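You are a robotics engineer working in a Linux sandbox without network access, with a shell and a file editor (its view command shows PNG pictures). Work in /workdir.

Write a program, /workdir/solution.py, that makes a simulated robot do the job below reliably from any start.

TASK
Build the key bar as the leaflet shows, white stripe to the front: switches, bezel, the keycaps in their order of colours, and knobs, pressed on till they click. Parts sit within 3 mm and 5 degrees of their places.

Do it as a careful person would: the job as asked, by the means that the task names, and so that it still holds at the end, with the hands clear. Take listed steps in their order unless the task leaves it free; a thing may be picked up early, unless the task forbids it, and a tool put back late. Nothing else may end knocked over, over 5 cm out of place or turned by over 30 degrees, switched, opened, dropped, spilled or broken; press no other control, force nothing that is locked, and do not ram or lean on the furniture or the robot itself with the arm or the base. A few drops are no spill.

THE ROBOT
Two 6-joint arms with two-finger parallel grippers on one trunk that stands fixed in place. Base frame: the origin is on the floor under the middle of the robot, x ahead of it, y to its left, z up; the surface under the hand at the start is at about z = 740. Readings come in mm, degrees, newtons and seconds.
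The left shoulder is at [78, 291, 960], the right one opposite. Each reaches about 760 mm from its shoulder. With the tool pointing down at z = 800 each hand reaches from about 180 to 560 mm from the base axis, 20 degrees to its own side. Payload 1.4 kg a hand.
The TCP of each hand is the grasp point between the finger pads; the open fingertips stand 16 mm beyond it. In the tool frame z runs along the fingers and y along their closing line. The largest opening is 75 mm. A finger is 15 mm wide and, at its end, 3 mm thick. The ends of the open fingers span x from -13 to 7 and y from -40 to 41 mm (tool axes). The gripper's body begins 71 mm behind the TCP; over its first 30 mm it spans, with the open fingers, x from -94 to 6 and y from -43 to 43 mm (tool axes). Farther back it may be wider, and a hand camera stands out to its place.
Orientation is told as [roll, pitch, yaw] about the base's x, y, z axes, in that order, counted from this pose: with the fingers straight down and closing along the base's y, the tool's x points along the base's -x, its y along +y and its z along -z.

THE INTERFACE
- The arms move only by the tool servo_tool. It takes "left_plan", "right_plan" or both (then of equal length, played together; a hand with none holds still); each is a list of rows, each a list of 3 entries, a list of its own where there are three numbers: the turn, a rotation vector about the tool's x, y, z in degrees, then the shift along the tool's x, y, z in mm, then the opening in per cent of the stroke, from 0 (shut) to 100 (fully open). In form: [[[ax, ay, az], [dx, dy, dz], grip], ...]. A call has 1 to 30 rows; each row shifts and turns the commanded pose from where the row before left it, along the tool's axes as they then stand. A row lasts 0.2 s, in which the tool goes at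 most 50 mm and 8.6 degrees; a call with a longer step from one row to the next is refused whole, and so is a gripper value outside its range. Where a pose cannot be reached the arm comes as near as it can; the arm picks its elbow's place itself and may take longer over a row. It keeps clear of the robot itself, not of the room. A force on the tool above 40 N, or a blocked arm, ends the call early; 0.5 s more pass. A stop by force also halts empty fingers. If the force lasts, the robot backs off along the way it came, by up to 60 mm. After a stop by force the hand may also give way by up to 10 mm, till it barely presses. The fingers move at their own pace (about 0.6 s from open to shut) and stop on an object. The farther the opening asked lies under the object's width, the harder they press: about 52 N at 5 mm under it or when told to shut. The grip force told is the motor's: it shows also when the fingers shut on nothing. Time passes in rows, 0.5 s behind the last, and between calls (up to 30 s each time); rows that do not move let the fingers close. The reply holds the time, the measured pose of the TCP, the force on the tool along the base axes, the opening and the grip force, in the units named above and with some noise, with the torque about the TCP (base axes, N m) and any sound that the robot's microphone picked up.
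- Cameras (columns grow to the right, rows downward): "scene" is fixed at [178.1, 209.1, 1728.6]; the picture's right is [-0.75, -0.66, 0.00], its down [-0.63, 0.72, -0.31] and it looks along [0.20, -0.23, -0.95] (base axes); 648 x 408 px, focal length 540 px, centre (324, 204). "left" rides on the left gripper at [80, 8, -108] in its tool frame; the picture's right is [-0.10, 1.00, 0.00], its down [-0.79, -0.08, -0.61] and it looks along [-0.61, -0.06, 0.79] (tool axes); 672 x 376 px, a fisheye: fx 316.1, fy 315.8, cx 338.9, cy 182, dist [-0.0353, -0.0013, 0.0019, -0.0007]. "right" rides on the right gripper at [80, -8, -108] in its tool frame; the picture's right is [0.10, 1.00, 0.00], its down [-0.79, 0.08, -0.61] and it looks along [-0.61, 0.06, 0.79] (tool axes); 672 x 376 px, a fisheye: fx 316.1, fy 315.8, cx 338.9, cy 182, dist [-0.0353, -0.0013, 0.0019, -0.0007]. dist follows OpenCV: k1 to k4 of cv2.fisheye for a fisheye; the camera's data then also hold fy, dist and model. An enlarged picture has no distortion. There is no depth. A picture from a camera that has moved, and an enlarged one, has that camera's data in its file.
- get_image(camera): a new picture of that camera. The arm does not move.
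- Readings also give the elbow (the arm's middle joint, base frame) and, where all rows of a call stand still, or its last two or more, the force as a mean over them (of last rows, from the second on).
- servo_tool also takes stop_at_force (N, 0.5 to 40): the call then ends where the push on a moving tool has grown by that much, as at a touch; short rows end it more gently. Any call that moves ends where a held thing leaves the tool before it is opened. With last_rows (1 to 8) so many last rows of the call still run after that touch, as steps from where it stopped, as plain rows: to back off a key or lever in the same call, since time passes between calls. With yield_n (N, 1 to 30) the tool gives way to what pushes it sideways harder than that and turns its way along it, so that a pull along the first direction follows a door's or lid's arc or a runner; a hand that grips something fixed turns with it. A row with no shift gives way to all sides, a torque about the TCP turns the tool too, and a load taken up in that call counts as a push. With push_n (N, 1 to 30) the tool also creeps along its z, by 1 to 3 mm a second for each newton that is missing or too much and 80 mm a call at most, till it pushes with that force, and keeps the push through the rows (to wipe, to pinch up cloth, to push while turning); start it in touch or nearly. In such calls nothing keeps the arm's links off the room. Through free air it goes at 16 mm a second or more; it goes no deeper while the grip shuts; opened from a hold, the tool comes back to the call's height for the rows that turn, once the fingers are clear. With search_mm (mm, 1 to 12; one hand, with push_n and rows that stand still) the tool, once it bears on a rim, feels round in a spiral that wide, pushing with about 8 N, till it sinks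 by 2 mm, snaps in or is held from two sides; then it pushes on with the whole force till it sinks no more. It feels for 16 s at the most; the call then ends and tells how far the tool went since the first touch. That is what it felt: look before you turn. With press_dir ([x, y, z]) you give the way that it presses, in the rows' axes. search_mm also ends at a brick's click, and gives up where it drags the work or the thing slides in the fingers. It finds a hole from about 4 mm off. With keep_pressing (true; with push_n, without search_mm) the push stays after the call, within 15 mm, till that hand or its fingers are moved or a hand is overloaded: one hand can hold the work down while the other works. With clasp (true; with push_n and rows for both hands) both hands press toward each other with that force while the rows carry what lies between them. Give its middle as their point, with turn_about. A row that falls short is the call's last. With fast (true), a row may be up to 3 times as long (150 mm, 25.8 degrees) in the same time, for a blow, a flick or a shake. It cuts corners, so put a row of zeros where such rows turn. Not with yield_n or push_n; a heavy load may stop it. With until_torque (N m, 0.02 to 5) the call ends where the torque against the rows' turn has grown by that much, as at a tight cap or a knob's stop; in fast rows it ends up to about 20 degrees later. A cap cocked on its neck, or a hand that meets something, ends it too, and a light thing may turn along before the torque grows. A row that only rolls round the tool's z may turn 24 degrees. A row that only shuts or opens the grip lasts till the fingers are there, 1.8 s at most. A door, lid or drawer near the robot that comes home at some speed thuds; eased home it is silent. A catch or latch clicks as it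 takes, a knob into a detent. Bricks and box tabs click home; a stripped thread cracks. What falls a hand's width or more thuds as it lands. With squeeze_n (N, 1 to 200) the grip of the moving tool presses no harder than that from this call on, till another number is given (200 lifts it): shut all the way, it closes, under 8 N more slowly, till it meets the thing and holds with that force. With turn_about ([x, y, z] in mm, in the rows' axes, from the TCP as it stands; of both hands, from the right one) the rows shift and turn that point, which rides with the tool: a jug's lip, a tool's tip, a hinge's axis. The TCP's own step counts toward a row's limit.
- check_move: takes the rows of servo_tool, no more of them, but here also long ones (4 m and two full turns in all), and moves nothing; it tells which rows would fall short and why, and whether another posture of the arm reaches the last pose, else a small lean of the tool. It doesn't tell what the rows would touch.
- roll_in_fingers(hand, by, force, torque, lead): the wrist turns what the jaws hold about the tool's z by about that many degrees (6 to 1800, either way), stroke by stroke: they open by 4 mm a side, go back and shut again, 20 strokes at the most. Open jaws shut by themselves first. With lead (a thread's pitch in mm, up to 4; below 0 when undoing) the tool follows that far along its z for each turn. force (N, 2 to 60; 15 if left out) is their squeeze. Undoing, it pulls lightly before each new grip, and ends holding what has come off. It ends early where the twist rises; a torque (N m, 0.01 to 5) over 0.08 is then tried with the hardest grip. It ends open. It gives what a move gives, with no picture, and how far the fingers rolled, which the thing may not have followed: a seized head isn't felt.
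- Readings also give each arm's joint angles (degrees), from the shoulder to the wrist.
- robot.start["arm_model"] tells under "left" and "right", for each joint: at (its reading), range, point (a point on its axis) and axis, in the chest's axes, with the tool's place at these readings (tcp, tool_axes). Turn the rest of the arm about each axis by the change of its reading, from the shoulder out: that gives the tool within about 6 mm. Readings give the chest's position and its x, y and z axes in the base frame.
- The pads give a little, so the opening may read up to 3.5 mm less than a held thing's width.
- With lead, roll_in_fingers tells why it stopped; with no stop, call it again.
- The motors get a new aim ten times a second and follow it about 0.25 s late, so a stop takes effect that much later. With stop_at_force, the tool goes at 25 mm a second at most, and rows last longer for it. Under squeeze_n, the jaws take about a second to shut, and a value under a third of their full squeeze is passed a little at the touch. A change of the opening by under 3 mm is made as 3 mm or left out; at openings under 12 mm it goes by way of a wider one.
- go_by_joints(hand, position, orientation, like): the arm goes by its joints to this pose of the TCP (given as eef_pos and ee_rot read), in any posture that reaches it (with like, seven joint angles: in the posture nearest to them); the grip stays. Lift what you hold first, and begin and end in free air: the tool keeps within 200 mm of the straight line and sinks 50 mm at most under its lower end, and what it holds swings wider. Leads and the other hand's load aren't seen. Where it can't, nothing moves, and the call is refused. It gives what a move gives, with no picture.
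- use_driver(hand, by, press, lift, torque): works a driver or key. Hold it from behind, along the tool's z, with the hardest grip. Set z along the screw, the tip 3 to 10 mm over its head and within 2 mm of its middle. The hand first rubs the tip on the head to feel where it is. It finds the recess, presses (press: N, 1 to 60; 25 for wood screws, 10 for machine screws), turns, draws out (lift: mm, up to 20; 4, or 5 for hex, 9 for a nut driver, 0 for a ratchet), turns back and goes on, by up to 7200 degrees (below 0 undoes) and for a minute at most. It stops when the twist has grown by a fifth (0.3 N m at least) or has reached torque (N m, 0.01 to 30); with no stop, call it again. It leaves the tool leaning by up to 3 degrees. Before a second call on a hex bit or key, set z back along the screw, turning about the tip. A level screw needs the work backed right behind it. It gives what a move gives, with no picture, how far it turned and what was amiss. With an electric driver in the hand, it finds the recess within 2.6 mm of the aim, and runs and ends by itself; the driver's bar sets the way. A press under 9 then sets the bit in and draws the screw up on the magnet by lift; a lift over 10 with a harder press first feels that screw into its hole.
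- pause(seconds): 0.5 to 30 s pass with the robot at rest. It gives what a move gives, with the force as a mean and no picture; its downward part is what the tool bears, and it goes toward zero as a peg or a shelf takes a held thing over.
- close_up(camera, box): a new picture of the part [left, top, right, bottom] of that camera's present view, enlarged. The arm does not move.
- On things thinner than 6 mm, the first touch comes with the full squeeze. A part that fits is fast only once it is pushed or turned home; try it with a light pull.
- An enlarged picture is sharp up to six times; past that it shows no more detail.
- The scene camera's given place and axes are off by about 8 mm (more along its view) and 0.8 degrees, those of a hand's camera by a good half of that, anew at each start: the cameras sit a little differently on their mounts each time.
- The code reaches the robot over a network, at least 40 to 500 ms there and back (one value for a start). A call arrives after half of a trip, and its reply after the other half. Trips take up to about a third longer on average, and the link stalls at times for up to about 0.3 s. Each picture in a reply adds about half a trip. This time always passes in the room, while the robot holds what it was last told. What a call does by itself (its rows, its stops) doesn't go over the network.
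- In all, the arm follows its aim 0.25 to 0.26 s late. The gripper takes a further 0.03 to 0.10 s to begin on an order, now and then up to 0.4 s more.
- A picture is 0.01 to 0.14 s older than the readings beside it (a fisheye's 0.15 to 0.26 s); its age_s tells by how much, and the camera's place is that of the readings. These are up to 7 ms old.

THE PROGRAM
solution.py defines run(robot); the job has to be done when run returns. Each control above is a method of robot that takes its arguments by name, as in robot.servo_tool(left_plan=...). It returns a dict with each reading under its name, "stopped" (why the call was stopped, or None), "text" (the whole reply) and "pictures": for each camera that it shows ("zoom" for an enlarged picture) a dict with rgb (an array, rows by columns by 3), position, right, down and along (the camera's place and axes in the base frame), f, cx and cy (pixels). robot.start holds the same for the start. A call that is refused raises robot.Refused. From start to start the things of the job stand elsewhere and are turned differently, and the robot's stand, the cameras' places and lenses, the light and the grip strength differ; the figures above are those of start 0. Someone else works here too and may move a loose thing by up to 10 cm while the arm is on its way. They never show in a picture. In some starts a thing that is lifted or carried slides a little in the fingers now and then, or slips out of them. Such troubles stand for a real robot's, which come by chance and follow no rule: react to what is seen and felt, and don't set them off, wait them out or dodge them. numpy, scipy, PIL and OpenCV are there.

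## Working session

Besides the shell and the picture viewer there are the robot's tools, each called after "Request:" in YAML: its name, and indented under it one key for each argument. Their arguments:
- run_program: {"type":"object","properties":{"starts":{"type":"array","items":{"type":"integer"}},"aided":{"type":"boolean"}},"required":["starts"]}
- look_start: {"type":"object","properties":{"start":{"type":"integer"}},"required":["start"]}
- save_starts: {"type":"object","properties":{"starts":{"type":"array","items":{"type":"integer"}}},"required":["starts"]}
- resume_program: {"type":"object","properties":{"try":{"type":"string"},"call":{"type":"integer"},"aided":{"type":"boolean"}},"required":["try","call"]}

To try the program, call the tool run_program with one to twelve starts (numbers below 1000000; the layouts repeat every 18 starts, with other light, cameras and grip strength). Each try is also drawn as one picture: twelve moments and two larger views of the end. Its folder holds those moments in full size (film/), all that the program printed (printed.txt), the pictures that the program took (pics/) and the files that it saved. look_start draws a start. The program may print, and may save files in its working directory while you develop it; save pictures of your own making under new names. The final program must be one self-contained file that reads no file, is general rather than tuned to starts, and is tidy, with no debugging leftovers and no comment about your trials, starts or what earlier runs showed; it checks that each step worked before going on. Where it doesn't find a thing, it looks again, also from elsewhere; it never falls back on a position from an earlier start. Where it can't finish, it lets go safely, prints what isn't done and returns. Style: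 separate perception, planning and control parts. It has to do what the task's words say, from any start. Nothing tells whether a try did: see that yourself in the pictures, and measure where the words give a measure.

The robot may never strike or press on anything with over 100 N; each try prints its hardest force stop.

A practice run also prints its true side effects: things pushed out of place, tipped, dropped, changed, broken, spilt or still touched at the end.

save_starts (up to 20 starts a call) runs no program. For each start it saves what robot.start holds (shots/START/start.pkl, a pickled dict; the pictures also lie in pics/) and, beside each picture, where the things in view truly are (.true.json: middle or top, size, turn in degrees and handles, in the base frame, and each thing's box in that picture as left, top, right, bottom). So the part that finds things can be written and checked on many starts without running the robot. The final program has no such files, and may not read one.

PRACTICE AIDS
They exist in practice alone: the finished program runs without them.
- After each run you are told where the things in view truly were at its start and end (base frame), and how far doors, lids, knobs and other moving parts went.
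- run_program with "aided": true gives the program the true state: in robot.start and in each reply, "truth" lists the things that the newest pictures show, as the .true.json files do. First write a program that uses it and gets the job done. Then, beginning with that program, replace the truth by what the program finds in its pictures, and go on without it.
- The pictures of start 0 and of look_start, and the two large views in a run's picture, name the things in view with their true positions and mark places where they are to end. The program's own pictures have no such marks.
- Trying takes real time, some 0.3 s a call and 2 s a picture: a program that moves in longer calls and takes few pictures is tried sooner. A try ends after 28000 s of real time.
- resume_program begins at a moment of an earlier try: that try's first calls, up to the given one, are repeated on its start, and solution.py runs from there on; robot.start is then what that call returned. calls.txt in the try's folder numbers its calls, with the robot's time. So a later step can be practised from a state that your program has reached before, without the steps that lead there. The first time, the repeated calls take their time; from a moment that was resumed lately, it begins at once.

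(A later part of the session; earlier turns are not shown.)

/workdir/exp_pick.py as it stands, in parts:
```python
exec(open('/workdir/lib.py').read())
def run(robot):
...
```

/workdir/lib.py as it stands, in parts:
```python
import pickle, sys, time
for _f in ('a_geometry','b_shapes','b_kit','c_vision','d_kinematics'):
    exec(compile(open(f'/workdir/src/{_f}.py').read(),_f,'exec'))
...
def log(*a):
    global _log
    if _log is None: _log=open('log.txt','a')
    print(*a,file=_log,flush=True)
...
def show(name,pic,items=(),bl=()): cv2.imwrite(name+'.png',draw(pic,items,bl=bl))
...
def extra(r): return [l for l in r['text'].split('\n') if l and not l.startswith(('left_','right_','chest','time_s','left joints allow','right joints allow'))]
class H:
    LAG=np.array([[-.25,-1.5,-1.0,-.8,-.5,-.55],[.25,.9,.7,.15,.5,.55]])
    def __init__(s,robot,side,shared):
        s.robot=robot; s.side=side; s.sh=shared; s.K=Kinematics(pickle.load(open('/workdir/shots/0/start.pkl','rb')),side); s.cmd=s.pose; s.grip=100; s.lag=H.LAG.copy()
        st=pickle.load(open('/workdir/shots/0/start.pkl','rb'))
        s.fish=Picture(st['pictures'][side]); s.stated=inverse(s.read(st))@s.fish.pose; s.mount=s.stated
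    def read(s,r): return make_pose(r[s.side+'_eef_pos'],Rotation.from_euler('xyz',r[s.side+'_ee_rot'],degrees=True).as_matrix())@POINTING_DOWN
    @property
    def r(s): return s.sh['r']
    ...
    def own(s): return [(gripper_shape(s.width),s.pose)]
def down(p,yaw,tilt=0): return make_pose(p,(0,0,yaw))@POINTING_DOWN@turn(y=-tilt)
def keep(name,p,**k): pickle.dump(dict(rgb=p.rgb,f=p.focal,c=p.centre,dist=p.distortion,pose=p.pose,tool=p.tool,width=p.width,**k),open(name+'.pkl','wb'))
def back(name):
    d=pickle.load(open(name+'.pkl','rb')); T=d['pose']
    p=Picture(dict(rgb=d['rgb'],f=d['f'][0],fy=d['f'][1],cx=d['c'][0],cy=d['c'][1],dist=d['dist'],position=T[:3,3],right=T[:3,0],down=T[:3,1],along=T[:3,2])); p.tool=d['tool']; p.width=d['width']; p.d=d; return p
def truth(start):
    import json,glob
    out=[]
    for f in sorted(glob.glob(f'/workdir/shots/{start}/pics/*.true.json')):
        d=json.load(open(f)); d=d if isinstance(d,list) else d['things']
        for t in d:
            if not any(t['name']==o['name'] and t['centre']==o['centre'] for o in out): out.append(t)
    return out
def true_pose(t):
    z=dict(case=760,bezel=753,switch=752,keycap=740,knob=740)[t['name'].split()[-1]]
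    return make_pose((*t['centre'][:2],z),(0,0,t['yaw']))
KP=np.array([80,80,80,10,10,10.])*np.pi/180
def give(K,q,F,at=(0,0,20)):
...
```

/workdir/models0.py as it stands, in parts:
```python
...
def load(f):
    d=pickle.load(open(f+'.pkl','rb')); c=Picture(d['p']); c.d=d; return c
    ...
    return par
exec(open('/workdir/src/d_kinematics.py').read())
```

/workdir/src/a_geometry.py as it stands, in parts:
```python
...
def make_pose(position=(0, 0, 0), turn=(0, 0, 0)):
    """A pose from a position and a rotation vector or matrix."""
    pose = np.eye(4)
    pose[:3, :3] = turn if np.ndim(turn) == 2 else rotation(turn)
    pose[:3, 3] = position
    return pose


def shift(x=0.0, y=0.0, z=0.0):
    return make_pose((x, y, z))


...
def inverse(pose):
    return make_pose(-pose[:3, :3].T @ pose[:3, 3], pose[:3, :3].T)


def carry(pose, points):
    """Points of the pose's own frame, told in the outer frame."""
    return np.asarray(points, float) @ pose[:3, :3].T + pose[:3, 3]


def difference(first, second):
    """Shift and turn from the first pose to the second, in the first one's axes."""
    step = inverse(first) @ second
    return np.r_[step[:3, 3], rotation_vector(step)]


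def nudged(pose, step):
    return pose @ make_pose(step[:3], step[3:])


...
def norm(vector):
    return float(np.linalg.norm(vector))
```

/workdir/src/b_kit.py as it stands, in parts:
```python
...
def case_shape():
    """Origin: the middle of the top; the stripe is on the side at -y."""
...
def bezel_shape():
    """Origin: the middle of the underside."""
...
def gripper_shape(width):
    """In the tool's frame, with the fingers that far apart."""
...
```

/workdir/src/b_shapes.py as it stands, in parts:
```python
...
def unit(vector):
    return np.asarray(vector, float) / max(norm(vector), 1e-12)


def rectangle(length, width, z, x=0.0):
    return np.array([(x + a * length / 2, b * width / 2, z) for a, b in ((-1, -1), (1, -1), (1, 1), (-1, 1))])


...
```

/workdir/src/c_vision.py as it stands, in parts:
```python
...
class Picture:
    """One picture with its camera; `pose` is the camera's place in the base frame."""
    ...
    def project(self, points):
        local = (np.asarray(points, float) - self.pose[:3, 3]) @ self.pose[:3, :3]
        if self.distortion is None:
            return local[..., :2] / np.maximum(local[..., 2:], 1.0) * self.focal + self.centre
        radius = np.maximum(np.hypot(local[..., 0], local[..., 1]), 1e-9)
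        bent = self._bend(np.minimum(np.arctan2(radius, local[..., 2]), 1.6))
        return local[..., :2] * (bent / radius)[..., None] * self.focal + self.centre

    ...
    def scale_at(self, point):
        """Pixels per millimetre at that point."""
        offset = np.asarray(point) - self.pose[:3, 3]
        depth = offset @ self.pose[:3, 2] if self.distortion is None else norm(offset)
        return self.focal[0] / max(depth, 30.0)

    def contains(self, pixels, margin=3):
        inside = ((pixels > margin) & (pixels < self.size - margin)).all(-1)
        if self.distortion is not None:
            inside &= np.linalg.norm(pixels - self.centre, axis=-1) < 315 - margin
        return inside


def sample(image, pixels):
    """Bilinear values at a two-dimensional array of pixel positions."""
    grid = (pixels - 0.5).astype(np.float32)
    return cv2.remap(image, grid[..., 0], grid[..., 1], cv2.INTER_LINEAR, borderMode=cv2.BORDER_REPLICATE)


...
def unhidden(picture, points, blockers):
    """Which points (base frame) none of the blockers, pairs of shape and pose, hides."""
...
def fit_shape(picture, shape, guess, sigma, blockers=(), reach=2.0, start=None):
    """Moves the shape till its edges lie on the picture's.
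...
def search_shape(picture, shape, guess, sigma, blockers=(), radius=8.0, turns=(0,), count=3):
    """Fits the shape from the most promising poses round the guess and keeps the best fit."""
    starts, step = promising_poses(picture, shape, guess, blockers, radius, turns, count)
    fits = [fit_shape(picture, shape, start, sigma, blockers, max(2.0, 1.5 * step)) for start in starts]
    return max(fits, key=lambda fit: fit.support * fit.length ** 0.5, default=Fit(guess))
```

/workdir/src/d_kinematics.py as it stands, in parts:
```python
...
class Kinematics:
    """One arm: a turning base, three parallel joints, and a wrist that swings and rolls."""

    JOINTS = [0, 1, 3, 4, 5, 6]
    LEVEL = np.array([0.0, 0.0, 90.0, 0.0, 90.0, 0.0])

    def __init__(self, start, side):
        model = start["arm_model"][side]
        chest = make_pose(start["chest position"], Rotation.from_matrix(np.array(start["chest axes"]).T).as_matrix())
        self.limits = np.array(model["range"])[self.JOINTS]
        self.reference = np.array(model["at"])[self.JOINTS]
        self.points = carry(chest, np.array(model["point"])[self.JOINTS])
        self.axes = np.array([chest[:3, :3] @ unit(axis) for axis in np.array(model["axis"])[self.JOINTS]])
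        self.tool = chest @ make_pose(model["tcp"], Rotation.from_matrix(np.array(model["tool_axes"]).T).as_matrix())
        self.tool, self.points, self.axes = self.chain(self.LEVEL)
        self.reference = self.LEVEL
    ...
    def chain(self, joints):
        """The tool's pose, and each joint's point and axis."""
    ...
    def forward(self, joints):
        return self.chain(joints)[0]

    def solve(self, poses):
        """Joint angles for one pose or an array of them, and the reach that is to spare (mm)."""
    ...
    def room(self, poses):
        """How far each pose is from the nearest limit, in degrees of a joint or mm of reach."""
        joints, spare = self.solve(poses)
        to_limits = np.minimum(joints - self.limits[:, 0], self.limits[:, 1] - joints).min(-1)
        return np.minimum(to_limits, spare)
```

```bash
cd /workdir; cat > src/c_wfinder.py <<'E'


# ======================================================================================
# Perception: telling things by their colour in a view from above
# ======================================================================================

TABLE = 740.0
CELL = 1.5
GRID = np.dstack(np.meshgrid(np.arange(170, 880, CELL), np.arange(-640, 640, CELL), [TABLE + 6], indexing="ij"))

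# Each hue as log(red / green) and log(blue / green), counted from the mat's own.
HUES = dict(mat=(0, 0), red=(0.9, 0.07), orange=(0.47, -0.6), yellow=(0.08, -0.9), green=(-0.66, -0.37),
            blue=(-0.45, 0.66), brown=(0.3, -0.1), pink=(0.3, 0.25), grey=(-0.08, 0.14),
            mint=(-0.45, 0.02), teal=(-0.7, 0.25))


def tints(rgb):
    """log(red / green), log(blue / green) and log brightness."""
    logs = np.log(rgb.astype(np.float32) + 8)
    return np.stack([logs[..., 0] - logs[..., 1], logs[..., 2] - logs[..., 1], logs.mean(-1)], -1)


def mat_tint(values):
    """The usual tint among those values that could be the tan mat's."""
    tan = (np.abs(values[:, 0] - 0.1) < 0.13) & (np.abs(values[:, 1] + 0.2) < 0.14) & (values[:, 2] > 4.3)
    return np.median(values[tan] if tan.sum() > 50 else values, axis=0)


def disc(diameter):
    return cv2.getStructuringElement(cv2.MORPH_ELLIPSE, (int(diameter / CELL) | 1,) * 2)


def grown(mask, distance):
    return cv2.dilate(mask.astype(np.uint8), disc(2 * distance)) > 0


def smoothed(mask, gaps, specks):
    """The mask with its narrow gaps filled and its thin specks taken away."""
    closed = cv2.morphologyEx(mask.astype(np.uint8), cv2.MORPH_CLOSE, disc(gaps))
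    return cv2.morphologyEx(closed, cv2.MORPH_OPEN, disc(specks)) > 0


def cells_of(points):
    """The grid's row and column for each point."""
    index = np.round((np.asarray(points)[..., :2] - GRID[0, 0, :2]) / CELL).astype(int)
    return tuple(np.moveaxis(np.clip(index, 0, np.array(GRID.shape[:2]) - 1), -1, 0))


@dataclass
class Patch:
    """A patch of one colour: the rectangle round it, its area, and whether all of it is in view."""
    pose: np.ndarray
    size: np.ndarray
    area: float
    whole: bool


class TopView:
    """A picture laid flat on the table, with a mask for each hue."""

    def __init__(self, picture, blockers):
        self.picture = picture
        pixels = picture.project(GRID)
        coarse = GRID[::4, ::4]
        free = unhidden(picture, coarse.reshape(-1, 3), blockers).reshape(coarse.shape[:2])
        hidden = np.kron(~free, np.ones((4, 4), bool))[:GRID.shape[0], :GRID.shape[1]]
        steep = np.linalg.norm(GRID - picture.pose[:3, 3], axis=2) < 2.1 * (picture.pose[2, 3] - TABLE)
        self.seen = picture.contains(pixels) & steep & ~grown(hidden, 12)
        values = tints(sample(picture.rgb, pixels))
        self.tints = values - mat_tint(values[::3, ::3][self.seen[::3, ::3]])
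        nearest = np.argmin([np.hypot(*(self.tints[..., :2] - hue).transpose(2, 0, 1)) for hue in HUES.values()], 0)
        self.masks = {name: (nearest == index) & self.seen for index, name in enumerate(HUES)}
        brightness = self.tints[..., 2]
        self.masks["dark"] = (self.masks["grey"] | self.masks["mat"]) & (brightness < -0.9)
        self.masks["white"] = self.masks["grey"] & (brightness > -0.12)
        self.masks["mat"] &= ~self.masks["dark"]
        self.masks["grey"] &= ~self.masks["dark"] & ~self.masks["white"]
        self.foreign = smoothed(smoothed(self.masks["mint"] | self.masks["teal"], 0, 14), 70, 30)

    def mask(self, *names):
        return np.any([self.masks[name] for name in names], axis=0)

    def patches(self, mask, smallest, largest):
        """The mask's patches of such an area that do not lie on a neighbouring mat."""
        _, labels, boxes, _ = cv2.connectedComponentsWithStats(mask.astype(np.uint8))
        areas = boxes[:, 4] * CELL ** 2
        rim, found = grown(~self.seen, 4), []
        for label in 1 + np.flatnonzero((areas[1:] > smallest) & (areas[1:] < largest)):
            inside = labels == label
            if self.foreign[inside].mean() > 0.3:
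                continue
            centre, size, angle = cv2.minAreaRect(GRID[inside][:, :2].astype(np.float32))
            pose = make_pose((*centre, TABLE + 6), (0, 0, angle + (90 if size[1] > size[0] else 0)))
            found.append(Patch(pose, np.sort(size)[::-1], float(areas[label]), not rim[inside].any()))
        return sorted(found, key=lambda patch: -patch.area)

    def bars(self, *names):
        """Patches that could be the case or the bezel."""
        solid = smoothed(smoothed(self.mask(*names), 3, 5), 26, 28)
        return [patch for patch in self.patches(solid, 6000, 24000) if 180 < patch.size[0] < 290 and patch.size[1] < 115]

    def trays(self):
        solid = smoothed(smoothed(self.masks["pink"], 0, 4), 34, 45)
        return self.patches(solid, 4500, 17000)

    def paper(self):
        """The leaflet: a wide white expanse."""
        return smoothed(smoothed(self.masks["white"], 6, 14), 80, 60)

    def front_edge(self):
        """How far ahead the table begins, and how clearly its bright edge shows."""
        light = cv2.GaussianBlur(self.tints[..., 2], (0, 0), 1.0)
        drop = np.where(self.seen & np.roll(self.seen, 5, 0), np.clip(light - np.roll(light, 5, 0), -0.1, 0.2), 0)
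        columns = np.flatnonzero(np.abs(GRID[0, :, 1]) < 400)[::3]
        rows = np.flatnonzero((GRID[:, 0, 0] > 200) & (GRID[:, 0, 0] < 460))
        slopes = np.tan(np.radians(np.arange(-6, 6.1, 0.5)))
        lifts = np.round(slopes[:, None] * GRID[0, columns, 1] / CELL).astype(int)
        scores = drop[np.maximum(rows[None, :, None] + lifts[:, None], 0), columns].mean(2)
        slope, row = np.unravel_index(scores.argmax(), scores.shape)
        return float(scores.max()), GRID[rows[row], 0, 0], slopes[slope]
E
cat >> src/d_kinematics.py <<'E'
E
python3 - <<'E'
s=open('/workdir/src/d_kinematics.py').read().rstrip()+'''

    def joints_for(self, pose):
        return self.solve(pose)[0]

    def yielding(self, joints, force, point=(0, 0, 16)):
        """How far the joints' aims have to lead for the tool to push with that force at that point."""
        tool, points, axes = self.chain(joints)
        return np.cross(axes, carry(tool, point) - points) @ np.asarray(force, float) / 1000 / self.STIFFNESS
'''
s=s.replace("90.0, 0.0])\n\n","90.0, 0.0])\n    STIFFNESS = np.radians([80.0, 80.0, 80.0, 10.0, 10.0, 10.0])\n\n",1)
open('/workdir/src/d_kinematics.py','w').write(s)
E
cat > src/e_control.py <<'E'


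# ======================================================================================
# Control: one hand with its camera
# ======================================================================================

class Setback(Exception):
    """A step did not work; it may be tried again."""


class Link:
    """The robot, and its latest readings."""

    def __init__(self, robot):
        self.robot, self.readings = robot, robot.start

    def call(self, name, **arguments):
        try:
            self.readings = getattr(self.robot, name)(**arguments)
        except self.robot.Refused as refusal:
            raise Setback(f"{name} was refused: {refusal}") from refusal
        return self.readings


class Hand:
    """Poses and joint angles are the true ones as far as known: the readings plus the calibrated offsets."""

    STROKE = 75.0
    DRAG = np.array([0.28, 0.7, 0.55, 0.5, 0.4, 0.5])
    SIDEWAYS = np.array([True, False, False, False, True, True])
    RUN_UP = 24.0

    def __init__(self, link, side):
        start = link.robot.start
        self.link, self.side = link, side
        self.arm = Kinematics(start, side)
        self.offsets = np.zeros(6)
        self.command, self.opening, self.load = self.read_pose, self.STROKE, 0.0
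        self.fisheye = Picture(start["pictures"][side])
        self.stated_mount = self.mount = inverse(self.read_pose) @ self.fisheye.pose
        self.trims = {True: np.array([-3.0, 0.0]), False: np.array([0.0, 0.0])}

    def reading(self, name):
        return self.link.readings[f"{self.side}_{name}"]

    @property
    def read_pose(self):
        turned = Rotation.from_euler("xyz", self.reading("ee_rot"), degrees=True).as_matrix()
        return make_pose(self.reading("eef_pos"), turned) @ POINTING_DOWN

    @property
    def joints(self):
        return self.arm.joints_for(self.read_pose) + self.offsets

    @property
    def pose(self):
        return self.arm.forward(self.joints)

    @property
    def width(self):
        return self.reading("gripper_width")

    @property
    def blockers(self):
        return [(gripper_shape(self.width), self.pose)]

    def look(self, point=None, size=None):
        """The camera's whole view, or an enlarged one of that size (mm) round the point."""
        self.fisheye.pose = self.pose @ self.mount
        if point is None:
            data = self.link.call("get_image", camera=self.side)["pictures"][self.side]
        else:
            half = np.clip(size * self.fisheye.scale_at(point) / 2, 30, 186)
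            centre = np.clip(self.fisheye.project(point), half, self.fisheye.size - half)
            box = np.r_[centre - half, centre + half].round().astype(int).tolist()
            data = self.link.call("close_up", camera=self.side, box=box)["pictures"]["zoom"]
        picture = Picture(data)
        picture.pose = self.pose @ self.mount @ inverse(self.read_pose @ self.stated_mount) @ picture.pose
        return picture

    def sees(self, points):
        self.fisheye.pose = self.pose @ self.mount
        return self.fisheye.contains(self.fisheye.project(points)) & unhidden(self.fisheye, points, self.blockers)

    def play(self, aims, **options):
        """Sends the joints through these aims, one row each unless the step is too long for that."""
        rows = []
        for aim in aims:
            goal = self.arm.forward(aim - self.offsets + self.arm.yielding(aim, self.load * UP))
            step = difference(self.command, goal)
            count = int(max(norm(step[:3]) / 47, norm(step[3:]) / 8)) + 1
            for remaining in range(count, 0, -1):
                step = difference(self.command, goal) / remaining
                rows.append([step[3:].tolist(), step[:3].tolist(), 100 * self.opening / self.STROKE])
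                self.command = nudged(self.command, step)
        self.send(rows, **options)

    def send(self, rows, **options):
        for first in range(0, len(rows), 30):
            try:
                reply = self.link.call("servo_tool", **{f"{self.side}_plan": rows[first:first + 30]}, **options)
            except Setback:
                self.command = self.read_pose
                raise
            if reply["stopped"] or "now the measured" in reply["text"]:
                self.command = self.read_pose
                raise Setback(f"the {self.side} arm stopped: {reply['stopped']}")

    def follow(self, path):
        """Goes through these joint angles, each joint leading by as much as its friction holds it back."""
        behind, lead, aims = self.joints, np.zeros(6), []
        for joints in path:
            lead = np.clip(lead + joints - behind, -self.DRAG, self.DRAG)
            aims.append(joints + lead)
            behind = joints
        self.play(aims)

    def set_opening(self, opening, **options):
        self.opening = opening
        self.send([[[0, 0, 0], [0, 0, 0], 100 * opening / self.STROKE]], **options)

    def rise(self, height, pace=20.0):
        """Straight up by that much, or as far as the arm reaches."""
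        self.follow(self.arm.vertical(self.pose, height, pace))

    def travel(self, target, height=None, pace=40.0):
        """Goes to the target: up to that height of the TCP, across, and down."""
        self.follow(self.arm.route(self.pose, target, height, pace))

    def lower(self, target, to_touch, point=(0, 0, 16), loose=(0.9, 0.7)):
        """Comes straight down on the target, and learns from how far it misses.

        The way down is brisk, since slow joints stick and jump. The joints that act sideways are set
        before it, and only if they are off by more than `loose`; the base makes up for their rest.
        """
        now, spot = self.joints, carry(target, point)
        outward = unit((spot - self.arm.base) * (1, 1, 0))
        trim = self.trims[to_touch]
        aim = shift(*(trim[0] * outward + trim[1] * UP)) @ target
        goal = self.arm.joints_for(aim)
        kept = np.r_[np.zeros(4), np.where(np.abs(now - goal)[4:] < loose, (now - goal)[4:], 0)]
        aside = (carry(self.arm.forward(goal + kept), point) - spot) @ np.cross(UP, outward)
        kept[0] = -self.arm.signs[0] * np.degrees(aside / ((spot - self.arm.base) @ outward))
        wanted = goal + kept - now
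        kick = self.SIDEWAYS * self.DRAG * np.sign(wanted) * (np.abs(wanted) > 0.04)
        heights = [self.RUN_UP, self.RUN_UP, 16, 8, 0] + [-4] * to_touch
        way = [self.arm.joints_for(shift(z=height) @ aim) + kept for height in heights]
        lead = ~self.SIDEWAYS * self.DRAG * 0.7 * np.sign(way[-1] - way[0])
        self.play([now + way[0] - way[2] - lead, way[0] - lead + kick, way[0] - lead + kick]
                  + [joints + lead for joints in way[1:]])
        miss = carry(self.pose, point) - spot
        trim -= 0.75 * np.clip([miss @ outward, 0 if to_touch else miss[2]], -6, 6)
        np.clip(trim, -9, 9, out=trim)

    def press(self, forces, point=(0, 0, 16)):
        """Pushes straight down where the hand stands, ever harder till there is a click."""
        joints = self.joints
        per_newton = self.arm.yielding(joints, -UP, point)
        clicked, force = False, 0.0
        for goal in forces:
            self.play([joints + per_newton * push for push in (force / 2 + goal / 2, goal, goal)])
            clicked, force = "click" in self.link.readings["text"], goal
            if clicked:
                break
        self.play([joints + per_newton * push for push in (force / 2, 1.0)])
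        return clicked
E
cat >> src/d_kinematics.py <<'E'

    def vertical(self, pose, rise, pace):
        """Joint angles along a straight way up or down."""
        count = int(abs(rise) / pace) + 1
        return [self.joints_for(shift(z=rise * step / count) @ pose) for step in range(1, count + 1)]

    def route(self, start, end, height=None, pace=40.0):
        """Joint angles along a way that rises to that height of the TCP, swings across, and sinks."""
        low = min(start[2, 3], end[2, 3]) if height is None else height
        first, last = (shift(z=max(low - pose[2, 3], 0)) @ pose for pose in (start, end))
        begin, finish = self.joints_for(first), self.joints_for(last)
        count = int(max(norm(last[:3, 3] - first[:3, 3]) / pace, np.abs(finish - begin).max() * 6.5 / pace)) + 1
        path = self.vertical(start, first[2, 3] - start[2, 3], pace / 2) if first[2, 3] > start[2, 3] + 1 else []
        for share in np.arange(1, count + 1) / count:
            pose = self.forward(begin + share * (finish - begin))
            pose[2, 3] = first[2, 3] + share * (last[2, 3] - first[2, 3])
            path.append(self.joints_for(pose))
        return path + (self.vertical(last, end[2, 3] - last[2, 3], pace / 2) if last[2, 3] > end[2, 3] + 1 else [])
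E
python3 - <<'E'
s=open('/workdir/lib.py').read()
s=s.replace("('a_geometry','b_shapes','b_kit','c_vision','d_kinematics')","sorted(f[:-3] for f in __import__('os').listdir('/workdir/src') if f.endswith('.py'))")
a=s.index('class H:'); b=s.index('def down(')
s=s[:a]+s[b:s.index('KP=np.array')]
s=s.replace("tool=p.tool,width=p.width,","").replace(" p.tool=d['tool']; p.width=d['width'];","")
s+='''
_call=Link.call
def _logged(self,name,**a):
    r=_call(self,name,**a)
    if name=='servo_tool':
        side='left' if 'left_plan' in a else 'right'
        log(f"  {r['time_s']:.1f} {side[0]} n{len(a[side+'_plan'])}",np.array(r[side+'_eef_pos']),'F',np.array(r.get(side+'_mean force',r[side+'_force'])).round(0),'w',r[side+'_gripper_width'],extra(r) or '')
    return r
Link.call=_logged
'''
open('/workdir/lib.py','w').write(s)
E
cat > solution.py <<'E'
exec(open('/workdir/lib.py').read())
import os
def around(hand,r,az,z,tilt,roll=0):
    s=1 if hand.side=='left' else -1; a=-s*az
    return down(hand.arm.base*(1,1,0)+(r*np.cos(np.radians(a)),r*np.sin(np.radians(a)),z),a+roll*s,tilt)
def run(robot):
    link=Link(robot); hands=[Hand(link,s) for s in('left','right')]; CS=case_shape(); BZ=bezel_shape(); out=[]
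    for h in hands:
        f=search_shape(h.look(h.pose[:3,3],125),gripper_shape(h.width),h.pose,[8,8,8,.5,.5,.5],radius=10); log('calib',difference(h.pose,f.pose),f.support); h.mount=inverse(f.pose)@h.pose@h.mount
        h.opening=0; h.travel(around(h,240,-15,960,0))
    tr=truth(int(os.getcwd().split('start')[-1])%18); marks=[(CS,[true_pose(t) for t in tr if 'case' in t['name']][0]),(BZ,[true_pose(t) for t in tr if 'bezel' in t['name']][0])]
    rng=np.random.default_rng(0)
    for h in hands:
        poses=[around(h,*a) for a in [(270,15,1000,-8),(400,5,1000,-5),(500,15,1010,12),(400,38,1000,-5,-20)]]
        while len(poses)<14:
            T=around(h,rng.uniform(280,520),rng.uniform(0,50),rng.uniform(810,900),rng.uniform(-10,25),rng.uniform(-90,90))
            h.fisheye.pose=T@h.mount; u=h.fisheye.project(marks[len(poses)%3==0][1][:3,3])
            if h.arm.room(T)>8 and T[0,3]<540 and abs(u[0]-336)<200 and 40<u[1]<170 and norm(T[:3,3]-marks[len(poses)%3==0][1][:3,3])<330: poses.append(T)
            elif rng.random()<0.002: poses.append(None)
        for i,T in enumerate(poses):
            if T is None: continue
            h.travel(T,860); log('room',h.arm.room(T))
            if i<4: keep(f'{h.side}{i}',h.look(),tool=h.pose,width=h.width)
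            for k,(sh,G) in enumerate(marks):
                if h.sees(carry(G,rectangle(180,30,0))).sum()<3 or norm(h.pose[:3,3]-G[:3,3])>520: continue
                p=h.look(G[:3,3],290); f=search_shape(p,sh,G,[10,10,10,3,3,4],h.blockers,radius=28,turns=(-5,0,5),count=4)
                f=fit_shape(p,sh,f.pose,[10,10,10,3,3,4],h.blockers); show(f'{h.side}{i}_{k}',p,[(sh,f.pose)],h.blockers)
                out.append(dict(side=h.side,i=i,k=k,q=h.joints,seen=inverse(h.pose)@f.pose,support=f.support,length=f.length,spread=f.spread,true=G,mount=h.mount)); log('fit',h.side,i,k,difference(G,f.pose),round(f.support,2),round(f.length),f.spread)
        h.travel(around(h,240,-15,960,0),900)
    pickle.dump(out,open('out.pkl','wb'))
E
python3 -c "
exec(open('solution.py').read())
class h: side='left'; arm=Kinematics(pickle.load(open('shots/0/start.pkl','rb')),'left')
print(h.arm.limits.T,h.arm.signs,h.arm.base,h.arm.shoulder,h.arm.upper_arm,h.arm.forearm,h.arm.wrist_link,h.arm.wrist_centre)
for a in [(240,-15,960,0),(270,15,1000,-8),(400,5,1000,-5),(500,15,1010,12),(400,38,1000,-5,-20)]: print(a,h.arm.solve(around(h,*a)),h.arm.room(around(h,*a)))"
```

```text
[[-148.  -88.    2.  -88.    2. -118.]
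 [ 173.  118.  175.   88.  178.  118.]] [-1.  1. -1.] [ 59.96 299.89 919.1 ] [ 19.99 960.  ] 263.96395587276686 252.306282125515 74.0776893237587 [ -44.02   -0.06 -166.22]
(240, -15, 960, 0) (array([-14.99,   2.78, 106.3 ,  70.92,  90.02,   0.01]), np.float64(159.26917238691289)) 17.08435263105673
(270, 15, 1000, -8) (array([15.01, 16.61, 82.87, 88.52, 90.02,  0.01]), np.float64(91.01087529365032)) -0.5180888211984467
(400, 5, 1000, -5) (array([  5.01,  58.22,  13.77, 113.  ,  90.02,   0.  ]), np.float64(-6.959813440044627)) -25.00479837830261
(500, 15, 1010, 12) (array([15.01, 58.12, 13.77, 96.1 , 90.02,  0.  ]), np.float64(-40.841029062122175)) -40.841029062122175
(400, 38, 1000, -5, -20) (array([ 40.52,  58.02,  13.77, 112.97,  91.52, -17.42]), np.float64(-4.083370805654226)) -24.969124835869195
```

```bash
cd /workdir; python3 -c "
exec(open('solution.py').read())
class h: side='left'; arm=Kinematics(pickle.load(open('shots/0/start.pkl','rb')),'left')
for tilt in (-20,-10,0,10,20,30,40,50):
    print(tilt,[(r,max([z for z in range(740,1300,10) if h.arm.room(around(h,r,0,z,tilt))>3],default=0)) for r in range(200,720,40)])"
```

```text
-20 [(200, 950), (240, 940), (280, 920), (320, 890), (360, 850), (400, 760), (440, 0), (480, 0), (520, 0), (560, 0), (600, 0), (640, 0), (680, 0)]
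-10 [(200, 980), (240, 980), (280, 970), (320, 950), (360, 920), (400, 880), (440, 800), (480, 0), (520, 0), (560, 0), (600, 0), (640, 0), (680, 0)]
0 [(200, 1020), (240, 1020), (280, 1010), (320, 1000), (360, 980), (400, 950), (440, 910), (480, 810), (520, 0), (560, 0), (600, 0), (640, 0), (680, 0)]
10 [(200, 1050), (240, 1060), (280, 1050), (320, 1050), (360, 1040), (400, 1010), (440, 980), (480, 930), (520, 820), (560, 0), (600, 0), (640, 0), (680, 0)]
20 [(200, 1090), (240, 1100), (280, 1100), (320, 1100), (360, 1090), (400, 1070), (440, 1050), (480, 1010), (520, 940), (560, 830), (600, 0), (640, 0), (680, 0)]
30 [(200, 1130), (240, 1140), (280, 1150), (320, 1150), (360, 1140), (400, 1130), (440, 1110), (480, 1070), (520, 1020), (560, 960), (600, 850), (640, 0), (680, 0)]
40 [(200, 1170), (240, 1190), (280, 1190), (320, 1200), (360, 1190), (400, 1180), (440, 1160), (480, 1130), (520, 1090), (560, 1040), (600, 970), (640, 860), (680, 0)]
50 [(200, 1220), (240, 1240), (280, 1250), (320, 1250), (360, 1240), (400, 1230), (440, 1210), (480, 1180), (520, 1150), (560, 1110), (600, 1060), (640, 990), (680, 860)]
```

```bash
cd /workdir; sed -i 's/\[(270,15,1000,-8),(400,5,1000,-5),(500,15,1010,12),(400,38,1000,-5,-20)\]/[(260,15,1000,0),(440,-5,965,10),(450,24,955,10),(360,42,965,0,-20)]/' solution.py
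```

```text
(no output)
```

Request:
run_program:
  starts: [0,9,5]

```text
start 0: the program crashed; ended at 0 s after 1 calls; force stops 0; side effects: none; picture: runs/016_start0/film.png
truly, at the start (base frame, mm): key bar case middle [389.0, 25.0, 758.0], turned -47.0 degrees; wooden bezel middle [574.0, 166.0, 756.0], turned -97.0 degrees; key switch middle [377.0, 280.0, 755.0], turned -116.0 degrees; key switch middle [361.0, 248.0, 755.0], turned -116.0 degrees; key switch middle [346.0, 216.0, 755.0], turned -116.0 degrees; key switch middle [411.0, 264.0, 755.0], turned -116.0 degrees; key switch middle [395.0, 232.0, 755.0], turned -116.0 degrees; key switch middle [380.0, 199.0, 755.0], turned -116.0 degrees; red keycap middle [464.0, -169.0, 746.0], turned -122.0 degrees; orange keycap middle [317.0, -228.0, 746.0], turned 87.0 degrees; yellow keycap middle [536.0, -155.0, 746.0], turned -117.0 degrees; green keycap middle [425.0, -92.0, 746.0], turned -96.0 degrees; blue keycap middle [330.0, -147.0, 746.0], turned -76.0 degrees; white keycap middle [381.0, -238.0, 746.0], turned -57.0 degrees; black volume knob middle [597.0, -71.0, 748.0], turned -78.0 degrees; black volume knob middle [581.0, -190.0, 748.0], turned -119.0 degrees
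truly, at the end (base frame, mm): key bar case middle [389.0, 25.0, 758.0], turned -47.0 degrees; wooden bezel middle [574.0, 166.0, 756.0], turned -97.0 degrees; key switch middle [377.0, 280.0, 755.0], turned -116.0 degrees; key switch middle [361.0, 248.0, 755.0], turned -116.0 degrees; key switch middle [346.0, 216.0, 755.0], turned -116.0 degrees; key switch middle [411.0, 264.0, 755.0], turned -116.0 degrees; key switch middle [395.0, 232.0, 755.0], turned -116.0 degrees; key switch middle [380.0, 199.0, 755.0], turned -116.0 degrees; red keycap middle [464.0, -169.0, 746.0], turned -122.0 degrees; orange keycap middle [317.0, -228.0, 746.0], turned 87.0 degrees; yellow keycap middle [536.0, -155.0, 746.0], turned -117.0 degrees; green keycap middle [425.0, -92.0, 746.0], turned -96.0 degrees; blue keycap middle [330.0, -147.0, 746.0], turned -76.0 degrees; white keycap middle [381.0, -238.0, 746.0], turned -57.0 degrees; black volume knob middle [597.0, -71.0, 748.0], turned -78.0 degrees; black volume knob middle [581.0, -190.0, 748.0], turned -119.0 degrees
Traceback (most recent call last):
  File "solution.py", line 9, in run
    f=search_shape(h.look(h.pose[:3,3],125),gripper_shape(h.width),h.pose,[8,8,8,.5,.5,.5],radius=10); log('calib',difference(h.pose,f.pose),f.support); h.mount=inverse(f.pose)@h.pose@h.mount
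                   ~~~~~~^^^^^^^^^^^^^^^^^^
  File "e_control", line 78, in look
  File "e_control", line 57, in pose
  File "e_control", line 53, in joints
  File "e_control", line 48, in read_pose
  File "e_control", line 44, in reading
KeyError: 'left_ee_rot'

start 9: the program crashed; ended at 0 s after 1 calls; force stops 0; side effects: none; picture: runs/016_start9/film.png
truly, at the start (base frame, mm): key bar case middle [688.0, -256.0, 758.0], turned 92.0 degrees; wooden bezel middle [737.0, 25.0, 756.0], turned -96.0 degrees; key switch middle [496.0, 60.0, 755.0], turned -82.0 degrees; key switch middle [501.0, 24.0, 755.0], turned -82.0 degrees; key switch middle [473.0, -6.0, 748.0], turned 79.0 degrees; key switch middle [533.0, 65.0, 755.0], turned -82.0 degrees; key switch middle [538.0, 30.0, 755.0], turned -82.0 degrees; key switch middle [543.0, -6.0, 755.0], turned -82.0 degrees; red keycap middle [379.0, -248.0, 746.0], turned -87.0 degrees; orange keycap middle [445.0, -280.0, 746.0], turned -118.0 degrees; yellow keycap middle [482.0, -112.0, 746.0], turned -80.0 degrees; green keycap middle [519.0, -204.0, 746.0], turned 99.0 degrees; blue keycap middle [415.0, -88.0, 746.0], turned -75.0 degrees; white keycap middle [453.0, -217.0, 746.0], turned -67.0 degrees; black volume knob middle [582.0, -230.0, 748.0], turned -125.0 degrees; black volume knob middle [582.0, -294.0, 748.0], turned -63.0 degrees
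truly, at the end (base frame, mm): key bar case middle [688.0, -256.0, 758.0], turned 92.0 degrees; wooden bezel middle [737.0, 25.0, 756.0], turned -96.0 degrees; key switch middle [496.0, 60.0, 755.0], turned -82.0 degrees; key switch middle [501.0, 24.0, 755.0], turned -82.0 degrees; key switch middle [473.0, -6.0, 748.0], turned 79.0 degrees; key switch middle [533.0, 65.0, 755.0], turned -82.0 degrees; key switch middle [538.0, 30.0, 755.0], turned -82.0 degrees; key switch middle [543.0, -6.0, 755.0], turned -82.0 degrees; red keycap middle [379.0, -248.0, 746.0], turned -87.0 degrees; orange keycap middle [445.0, -280.0, 746.0], turned -118.0 degrees; yellow keycap middle [482.0, -112.0, 746.0], turned -80.0 degrees; green keycap middle [519.0, -204.0, 746.0], turned 99.0 degrees; blue keycap middle [415.0, -88.0, 746.0], turned -75.0 degrees; white keycap middle [453.0, -217.0, 746.0], turned -67.0 degrees; black volume knob middle [582.0, -230.0, 748.0], turned -125.0 degrees; black volume knob middle [582.0, -294.0, 748.0], turned -63.0 degrees
Traceback (most recent call last):
  File "solution.py", line 9, in run
    f=search_shape(h.look(h.pose[:3,3],125),gripper_shape(h.width),h.pose,[8,8,8,.5,.5,.5],radius=10); log('calib',difference(h.pose,f.pose),f.support); h.mount=inverse(f.pose)@h.pose@h.mount
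                   ~~~~~~^^^^^^^^^^^^^^^^^^
  File "e_control", line 78, in look
  File "e_control", line 57, in pose
  File "e_control", line 53, in joints
  File "e_control", line 48, in read_pose
  File "e_control", line 44, in reading
KeyError: 'left_ee_rot'

start 5: the program crashed; ended at 0 s after 1 calls; force stops 0; side effects: none; picture: runs/016_start5/film.png
truly, at the start (base frame, mm): key bar case middle [525.0, 18.0, 758.0], turned -107.0 degrees; wooden bezel middle [660.0, 197.0, 756.0], turned -97.0 degrees; key switch middle [479.0, 253.0, 755.0], turned -91.0 degrees; key switch middle [478.0, 217.0, 755.0], turned -91.0 degrees; key switch middle [477.0, 181.0, 755.0], turned -91.0 degrees; key switch middle [517.0, 253.0, 755.0], turned -91.0 degrees; key switch middle [516.0, 217.0, 755.0], turned -91.0 degrees; key switch middle [512.0, 150.0, 748.0], turned 67.0 degrees; red keycap middle [374.0, -76.0, 746.0], turned -100.0 degrees; orange keycap middle [588.0, -198.0, 746.0], turned -96.0 degrees; yellow keycap middle [389.0, -27.0, 746.0], turned -65.0 degrees; green keycap middle [396.0, -136.0, 746.0], turned -65.0 degrees; blue keycap middle [494.0, -128.0, 746.0], turned -116.0 degrees; white keycap middle [530.0, -223.0, 746.0], turned -134.0 degrees; black volume knob middle [637.0, -67.0, 748.0], turned -94.0 degrees; black volume knob middle [576.0, -246.0, 748.0], turned -66.0 degrees
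truly, at the end (base frame, mm): key bar case middle [525.0, 18.0, 758.0], turned -107.0 degrees; wooden bezel middle [660.0, 197.0, 756.0], turned -97.0 degrees; key switch middle [479.0, 253.0, 755.0], turned -91.0 degrees; key switch middle [478.0, 217.0, 755.0], turned -91.0 degrees; key switch middle [477.0, 181.0, 755.0], turned -91.0 degrees; key switch middle [517.0, 253.0, 755.0], turned -91.0 degrees; key switch middle [516.0, 217.0, 755.0], turned -91.0 degrees; key switch middle [512.0, 150.0, 748.0], turned 67.0 degrees; red keycap middle [374.0, -76.0, 746.0], turned -100.0 degrees; orange keycap middle [588.0, -198.0, 746.0], turned -96.0 degrees; yellow keycap middle [389.0, -27.0, 746.0], turned -65.0 degrees; green keycap middle [396.0, -136.0, 746.0], turned -65.0 degrees; blue keycap middle [494.0, -128.0, 746.0], turned -116.0 degrees; white keycap middle [530.0, -223.0, 746.0], turned -134.0 degrees; black volume knob middle [637.0, -67.0, 748.0], turned -94.0 degrees; black volume knob middle [576.0, -246.0, 748.0], turned -66.0 degrees
Traceback (most recent call last):
  File "solution.py", line 9, in run
    f=search_shape(h.look(h.pose[:3,3],125),gripper_shape(h.width),h.pose,[8,8,8,.5,.5,.5],radius=10); log('calib',difference(h.pose,f.pose),f.support); h.mount=inverse(f.pose)@h.pose@h.mount
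                   ~~~~~~^^^^^^^^^^^^^^^^^^
  File "e_control", line 78, in look
  File "e_control", line 57, in pose
  File "e_control", line 53, in joints
  File "e_control", line 48, in read_pose
  File "e_control", line 44, in reading
KeyError: 'left_ee_rot'
```

```bash
cd /workdir; ls -d runs/* | tail -3; for d in $(ls -d runs/* | tail -3); do grep -E "calib|\['" $d/log.txt | cut -c1-250; grep -c fit $d/log.txt; done; grep fit $d/log.txt | sed 's/  */ /g' | head -30
```

```text
runs/016_start0
runs/016_start5
runs/016_start9grep: runs/016_start0/log.txt: No such file or directory
grep: runs/016_start0/log.txt: No such file or directory
grep: runs/016_start5/log.txt: No such file or directory
grep: runs/016_start5/log.txt: No such file or directory
grep: runs/016_start9/log.txt: No such file or directory
grep: runs/016_start9/log.txt: No such file or directory
grep: runs/016_start9/log.txt: No such file or directory
```

```bash
cd /workdir; python3 - <<'E'
s=open('src/e_control.py').read()
s=s.replace("self.readings = getattr(self.robot, name)(**arguments)","reply = getattr(self.robot, name)(**arguments)")
s=s.replace("from refusal\n        return self.readings","from refusal\n        self.readings = {**self.readings, **reply}\n        return reply")
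open('src/e_control.py','w').write(s)
E
```

```text
(no output)
```

Request:
run_program:
  starts: [5]

```text
start 5: the program ran to its end; ended at 104 s after 71 calls; force stops 0; side effects: none; picture: runs/017_start5/film.png
truly, at the start (base frame, mm): key bar case middle [525.0, 18.0, 758.0], turned -107.0 degrees; wooden bezel middle [660.0, 197.0, 756.0], turned -97.0 degrees; key switch middle [479.0, 253.0, 755.0], turned -91.0 degrees; key switch middle [478.0, 217.0, 755.0], turned -91.0 degrees; key switch middle [477.0, 181.0, 755.0], turned -91.0 degrees; key switch middle [517.0, 253.0, 755.0], turned -91.0 degrees; key switch middle [516.0, 217.0, 755.0], turned -91.0 degrees; key switch middle [512.0, 150.0, 748.0], turned 67.0 degrees; red keycap middle [374.0, -76.0, 746.0], turned -100.0 degrees; orange keycap middle [588.0, -198.0, 746.0], turned -96.0 degrees; yellow keycap middle [389.0, -27.0, 746.0], turned -65.0 degrees; green keycap middle [396.0, -136.0, 746.0], turned -65.0 degrees; blue keycap middle [494.0, -128.0, 746.0], turned -116.0 degrees; white keycap middle [530.0, -223.0, 746.0], turned -134.0 degrees; black volume knob middle [637.0, -67.0, 748.0], turned -94.0 degrees; black volume knob middle [576.0, -246.0, 748.0], turned -66.0 degrees
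truly, at the end (base frame, mm): key bar case middle [525.0, 18.0, 758.0], turned -107.0 degrees; wooden bezel middle [660.0, 197.0, 756.0], turned -97.0 degrees; key switch middle [479.0, 253.0, 755.0], turned -91.0 degrees; key switch middle [478.0, 217.0, 755.0], turned -91.0 degrees; key switch middle [477.0, 181.0, 755.0], turned -91.0 degrees; key switch middle [517.0, 253.0, 755.0], turned -91.0 degrees; key switch middle [516.0, 217.0, 755.0], turned -91.0 degrees; key switch middle [512.0, 150.0, 748.0], turned 67.0 degrees; red keycap middle [374.0, -76.0, 746.0], turned -100.0 degrees; orange keycap middle [588.0, -198.0, 746.0], turned -96.0 degrees; yellow keycap middle [389.0, -27.0, 746.0], turned -65.0 degrees; green keycap middle [396.0, -136.0, 746.0], turned -65.0 degrees; blue keycap middle [494.0, -128.0, 746.0], turned -116.0 degrees; white keycap middle [530.0, -223.0, 746.0], turned -134.0 degrees; black volume knob middle [637.0, -67.0, 748.0], turned -94.0 degrees; black volume knob middle [576.0, -246.0, 748.0], turned -66.0 degrees
```

```bash
cd /workdir; for d in $(ls -d runs/* | tail -1); do grep -E "calib|\['" $d/log.txt | cut -c1-250; grep -c fit $d/log.txt; done; grep fit $d/log.txt | sed 's/  */ /g' | head -40
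```

```text
calib [0.23 0.09 1.97 0.08 0.17 0.17] 0.7456140350877193
calib [ 1.33  0.16 -0.81 -0.13  0.17  0.  ] 0.7623931623931623
30
fit left 1 0 [-8.24 9.57 5.17 -2.34 -0.52 4.23] 0.97 897 [3.18 2.62 3.51 1.09 0.74 0.57]
fit left 1 1 [-7.71 0.84 -7.3 -2.01 -0.92 3.58] 0.81 654 [0.23 0.79 0.82 0.35 0.41 0.4 ]
fit left 2 0 [-6.32 -4.48 -5.07 -2.15 -0.67 3.49] 0.99 942 [0.16 0.36 0.59 0.35 0.31 0.19]
fit left 2 1 [-13.34 -15.44 -10.51 -2.33 -0.31 3.23] 0.81 652 [0.2 0.65 0.68 0.36 0.45 0.43]
fit left 3 0 [-22.46 -13.22 -7.73 -2.08 0.73 3.41] 0.99 858 [0.11 0.35 0.43 0.29 0.34 0.27]
fit left 4 0 [-13.33 -0.98 -5.91 -0.83 -0.79 3.39] 0.99 738 [0.11 0.48 0.34 0.26 0.25 0.33]
fit left 6 1 [-16. -0.1 -6.15 0.1 -0.39 2.29] 0.77 595 [0.67 2.38 1.53 0.89 0.64 0.98]
fit left 7 0 [ -8.44 -6.9 -11.28 -2.53 -1.34 3.04] 0.99 830 [0.13 0.5 0.4 0.23 0.24 0.3 ]
fit left 7 1 [-18.9 -8.01 -2.47 -0.52 0.12 3.18] 0.35 274 [0.78 3.83 2.25 0.96 1.39 2.29]
fit left 8 0 [-6.92 -2.76 -5.61 -2.48 -1.11 3.45] 0.98 917 [0.23 0.43 0.47 0.31 0.25 0.23]
fit left 8 1 [-13.64 -12.58 -13.42 -2.82 -0.47 3.29] 0.78 621 [0.63 1.38 0.97 0.69 0.69 0.99]
fit left 9 0 [-5.62 -2.14 -5. -1.05 -1.04 3.15] 0.99 934 [0.11 0.27 0.31 0.27 0.25 0.22]
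fit left 9 1 [ 25.05 -47.88 15.48 0.12 -1.27 2.17] 0.41 333 [2.09 2.53 1.94 0.58 0.51 0.7 ]
fit left 10 0 [-6.93 2.77 -3.53 -2.23 -0.73 3.66] 0.99 930 [0.53 0.74 0.88 0.42 0.33 0.28]
fit left 11 1 [-5.13 3.59 -6.58 -2.24 0.09 4.07] 0.41 324 [3.31 5.46 2.28 0.64 0.63 1.49]
fit left 12 1 [-11.3 -9.16 -8.02 -1.03 -0.62 3.25] 0.77 629 [1.01 1.33 1.22 0.38 0.34 0.38]
fit right 0 0 [-13.65 -17.55 7.29 -2.19 2.31 1.2 ] 0.99 964 [1.39 0.83 1.45 0.42 0.26 0.15]
fit right 1 0 [-3.4 -9.72 12.68 -0.63 2.24 1.42] 0.98 913 [1.36 0.09 1.13 0.75 0.22 0.08]
fit right 2 0 [ -7.78 -10.26 4.38 -1.77 2.19 1.58] 0.98 952 [0.55 0.26 0.86 0.61 0.27 0.1 ]
fit right 2 1 [-15.21 -10.25 5.35 -0.06 0.5 -0.28] 0.65 577 [2.65 1.56 1.98 0.53 0.38 0.32]
fit right 3 0 [ -9.06 -16.16 -4.43 -3.04 1.54 1.19] 0.99 938 [0.61 0.6 1.04 0.43 0.32 0.19]
fit right 4 0 [-4.06 -7.44 6.68 -1.2 2.05 1.93] 0.99 881 [1.07 0.35 0.7 0.44 0.18 0.11]
fit right 4 1 [-26.82 7.23 -0.76 2.01 -1.23 -3.39] 0.57 548 [4.79 2.23 1.7 0.45 0.24 0.36]
fit right 5 0 [ -8.65 -11.88 0.92 -2.73 1.5 1.41] 0.98 973 [0.96 0.36 1.32 1.34 0.55 0.21]
fit right 5 1 [-14.45 -14.24 4.96 -1.53 2.22 0.74] 0.86 790 [4.55 2.58 2.9 1.08 0.55 0.58]
fit right 6 1 [-17.77 -8.42 -1.18 -2.12 2.44 1.8 ] 0.76 645 [1.49 1.9 1.25 0.43 0.34 0.55]
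fit right 7 0 [-0.49 -4.89 2.63 -2.16 1.87 1.21] 0.98 918 [0.26 0.33 0.51 0.56 0.29 0.19]
fit right 12 0 [-5.9 -9.4 -3.08 -2.52 1.44 1.44] 0.99 943 [0.13 0.31 0.31 0.26 0.25 0.24]
fit right 12 1 [-30.43 -0.46 -9.51 -0.84 -0.14 -1.88] 0.64 499 [2.96 3.52 2.34 0.53 0.53 0.84]
fit right 13 0 [-7.22 -9.41 0.33 -3.01 1.83 1.1 ] 0.99 1023 [1.31 0.59 1.4 0.92 0.43 0.21]
```

Request:
run_program:
  starts: [0,9]

```text
start 0: the program ran to its end; ended at 107 s after 73 calls; force stops 0; side effects: none; picture: runs/018_start0/film.png
truly, at the start (base frame, mm): key bar case middle [389.0, 25.0, 758.0], turned -47.0 degrees; wooden bezel middle [574.0, 166.0, 756.0], turned -97.0 degrees; key switch middle [377.0, 280.0, 755.0], turned -116.0 degrees; key switch middle [361.0, 248.0, 755.0], turned -116.0 degrees; key switch middle [346.0, 216.0, 755.0], turned -116.0 degrees; key switch middle [411.0, 264.0, 755.0], turned -116.0 degrees; key switch middle [395.0, 232.0, 755.0], turned -116.0 degrees; key switch middle [380.0, 199.0, 755.0], turned -116.0 degrees; red keycap middle [464.0, -169.0, 746.0], turned -122.0 degrees; orange keycap middle [317.0, -228.0, 746.0], turned 87.0 degrees; yellow keycap middle [536.0, -155.0, 746.0], turned -117.0 degrees; green keycap middle [425.0, -92.0, 746.0], turned -96.0 degrees; blue keycap middle [330.0, -147.0, 746.0], turned -76.0 degrees; white keycap middle [381.0, -238.0, 746.0], turned -57.0 degrees; black volume knob middle [597.0, -71.0, 748.0], turned -78.0 degrees; black volume knob middle [581.0, -190.0, 748.0], turned -119.0 degrees
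truly, at the end (base frame, mm): key bar case middle [389.0, 25.0, 758.0], turned -47.0 degrees; wooden bezel middle [574.0, 166.0, 756.0], turned -97.0 degrees; key switch middle [377.0, 280.0, 755.0], turned -116.0 degrees; key switch middle [361.0, 248.0, 755.0], turned -116.0 degrees; key switch middle [346.0, 216.0, 755.0], turned -116.0 degrees; key switch middle [411.0, 264.0, 755.0], turned -116.0 degrees; key switch middle [395.0, 232.0, 755.0], turned -116.0 degrees; key switch middle [380.0, 199.0, 755.0], turned -116.0 degrees; red keycap middle [464.0, -169.0, 746.0], turned -122.0 degrees; orange keycap middle [317.0, -228.0, 746.0], turned 87.0 degrees; yellow keycap middle [536.0, -155.0, 746.0], turned -117.0 degrees; green keycap middle [425.0, -92.0, 746.0], turned -96.0 degrees; blue keycap middle [330.0, -147.0, 746.0], turned -76.0 degrees; white keycap middle [381.0, -238.0, 746.0], turned -57.0 degrees; black volume knob middle [597.0, -71.0, 748.0], turned -78.0 degrees; black volume knob middle [581.0, -190.0, 748.0], turned -119.0 degrees

start 9: the program ran to its end; ended at 65 s after 50 calls; force stops 0; side effects: none; picture: runs/018_start9/film.png
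truly, at the start (base frame, mm): key bar case middle [688.0, -256.0, 758.0], turned 92.0 degrees; wooden bezel middle [737.0, 25.0, 756.0], turned -96.0 degrees; key switch middle [496.0, 60.0, 755.0], turned -82.0 degrees; key switch middle [501.0, 24.0, 755.0], turned -82.0 degrees; key switch middle [473.0, -6.0, 748.0], turned 79.0 degrees; key switch middle [533.0, 65.0, 755.0], turned -82.0 degrees; key switch middle [538.0, 30.0, 755.0], turned -82.0 degrees; key switch middle [543.0, -6.0, 755.0], turned -82.0 degrees; red keycap middle [379.0, -248.0, 746.0], turned -87.0 degrees; orange keycap middle [445.0, -280.0, 746.0], turned -118.0 degrees; yellow keycap middle [482.0, -112.0, 746.0], turned -80.0 degrees; green keycap middle [519.0, -204.0, 746.0], turned 99.0 degrees; blue keycap middle [415.0, -88.0, 746.0], turned -75.0 degrees; white keycap middle [453.0, -217.0, 746.0], turned -67.0 degrees; black volume knob middle [582.0, -230.0, 748.0], turned -125.0 degrees; black volume knob middle [582.0, -294.0, 748.0], turned -63.0 degrees
truly, at the end (base frame, mm): key bar case middle [688.0, -256.0, 758.0], turned 92.0 degrees; wooden bezel middle [737.0, 25.0, 756.0], turned -96.0 degrees; key switch middle [496.0, 60.0, 755.0], turned -82.0 degrees; key switch middle [501.0, 24.0, 755.0], turned -82.0 degrees; key switch middle [473.0, -6.0, 748.0], turned 79.0 degrees; key switch middle [533.0, 65.0, 755.0], turned -82.0 degrees; key switch middle [538.0, 30.0, 755.0], turned -82.0 degrees; key switch middle [543.0, -6.0, 755.0], turned -82.0 degrees; red keycap middle [379.0, -248.0, 746.0], turned -87.0 degrees; orange keycap middle [445.0, -280.0, 746.0], turned -118.0 degrees; yellow keycap middle [482.0, -112.0, 746.0], turned -80.0 degrees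; green keycap middle [519.0, -204.0, 746.0], turned 99.0 degrees; blue keycap middle [415.0, -88.0, 746.0], turned -75.0 degrees; white keycap middle [453.0, -217.0, 746.0], turned -67.0 degrees; black volume knob middle [582.0, -230.0, 748.0], turned -125.0 degrees; black volume knob middle [582.0, -294.0, 748.0], turned -63.0 degrees
```

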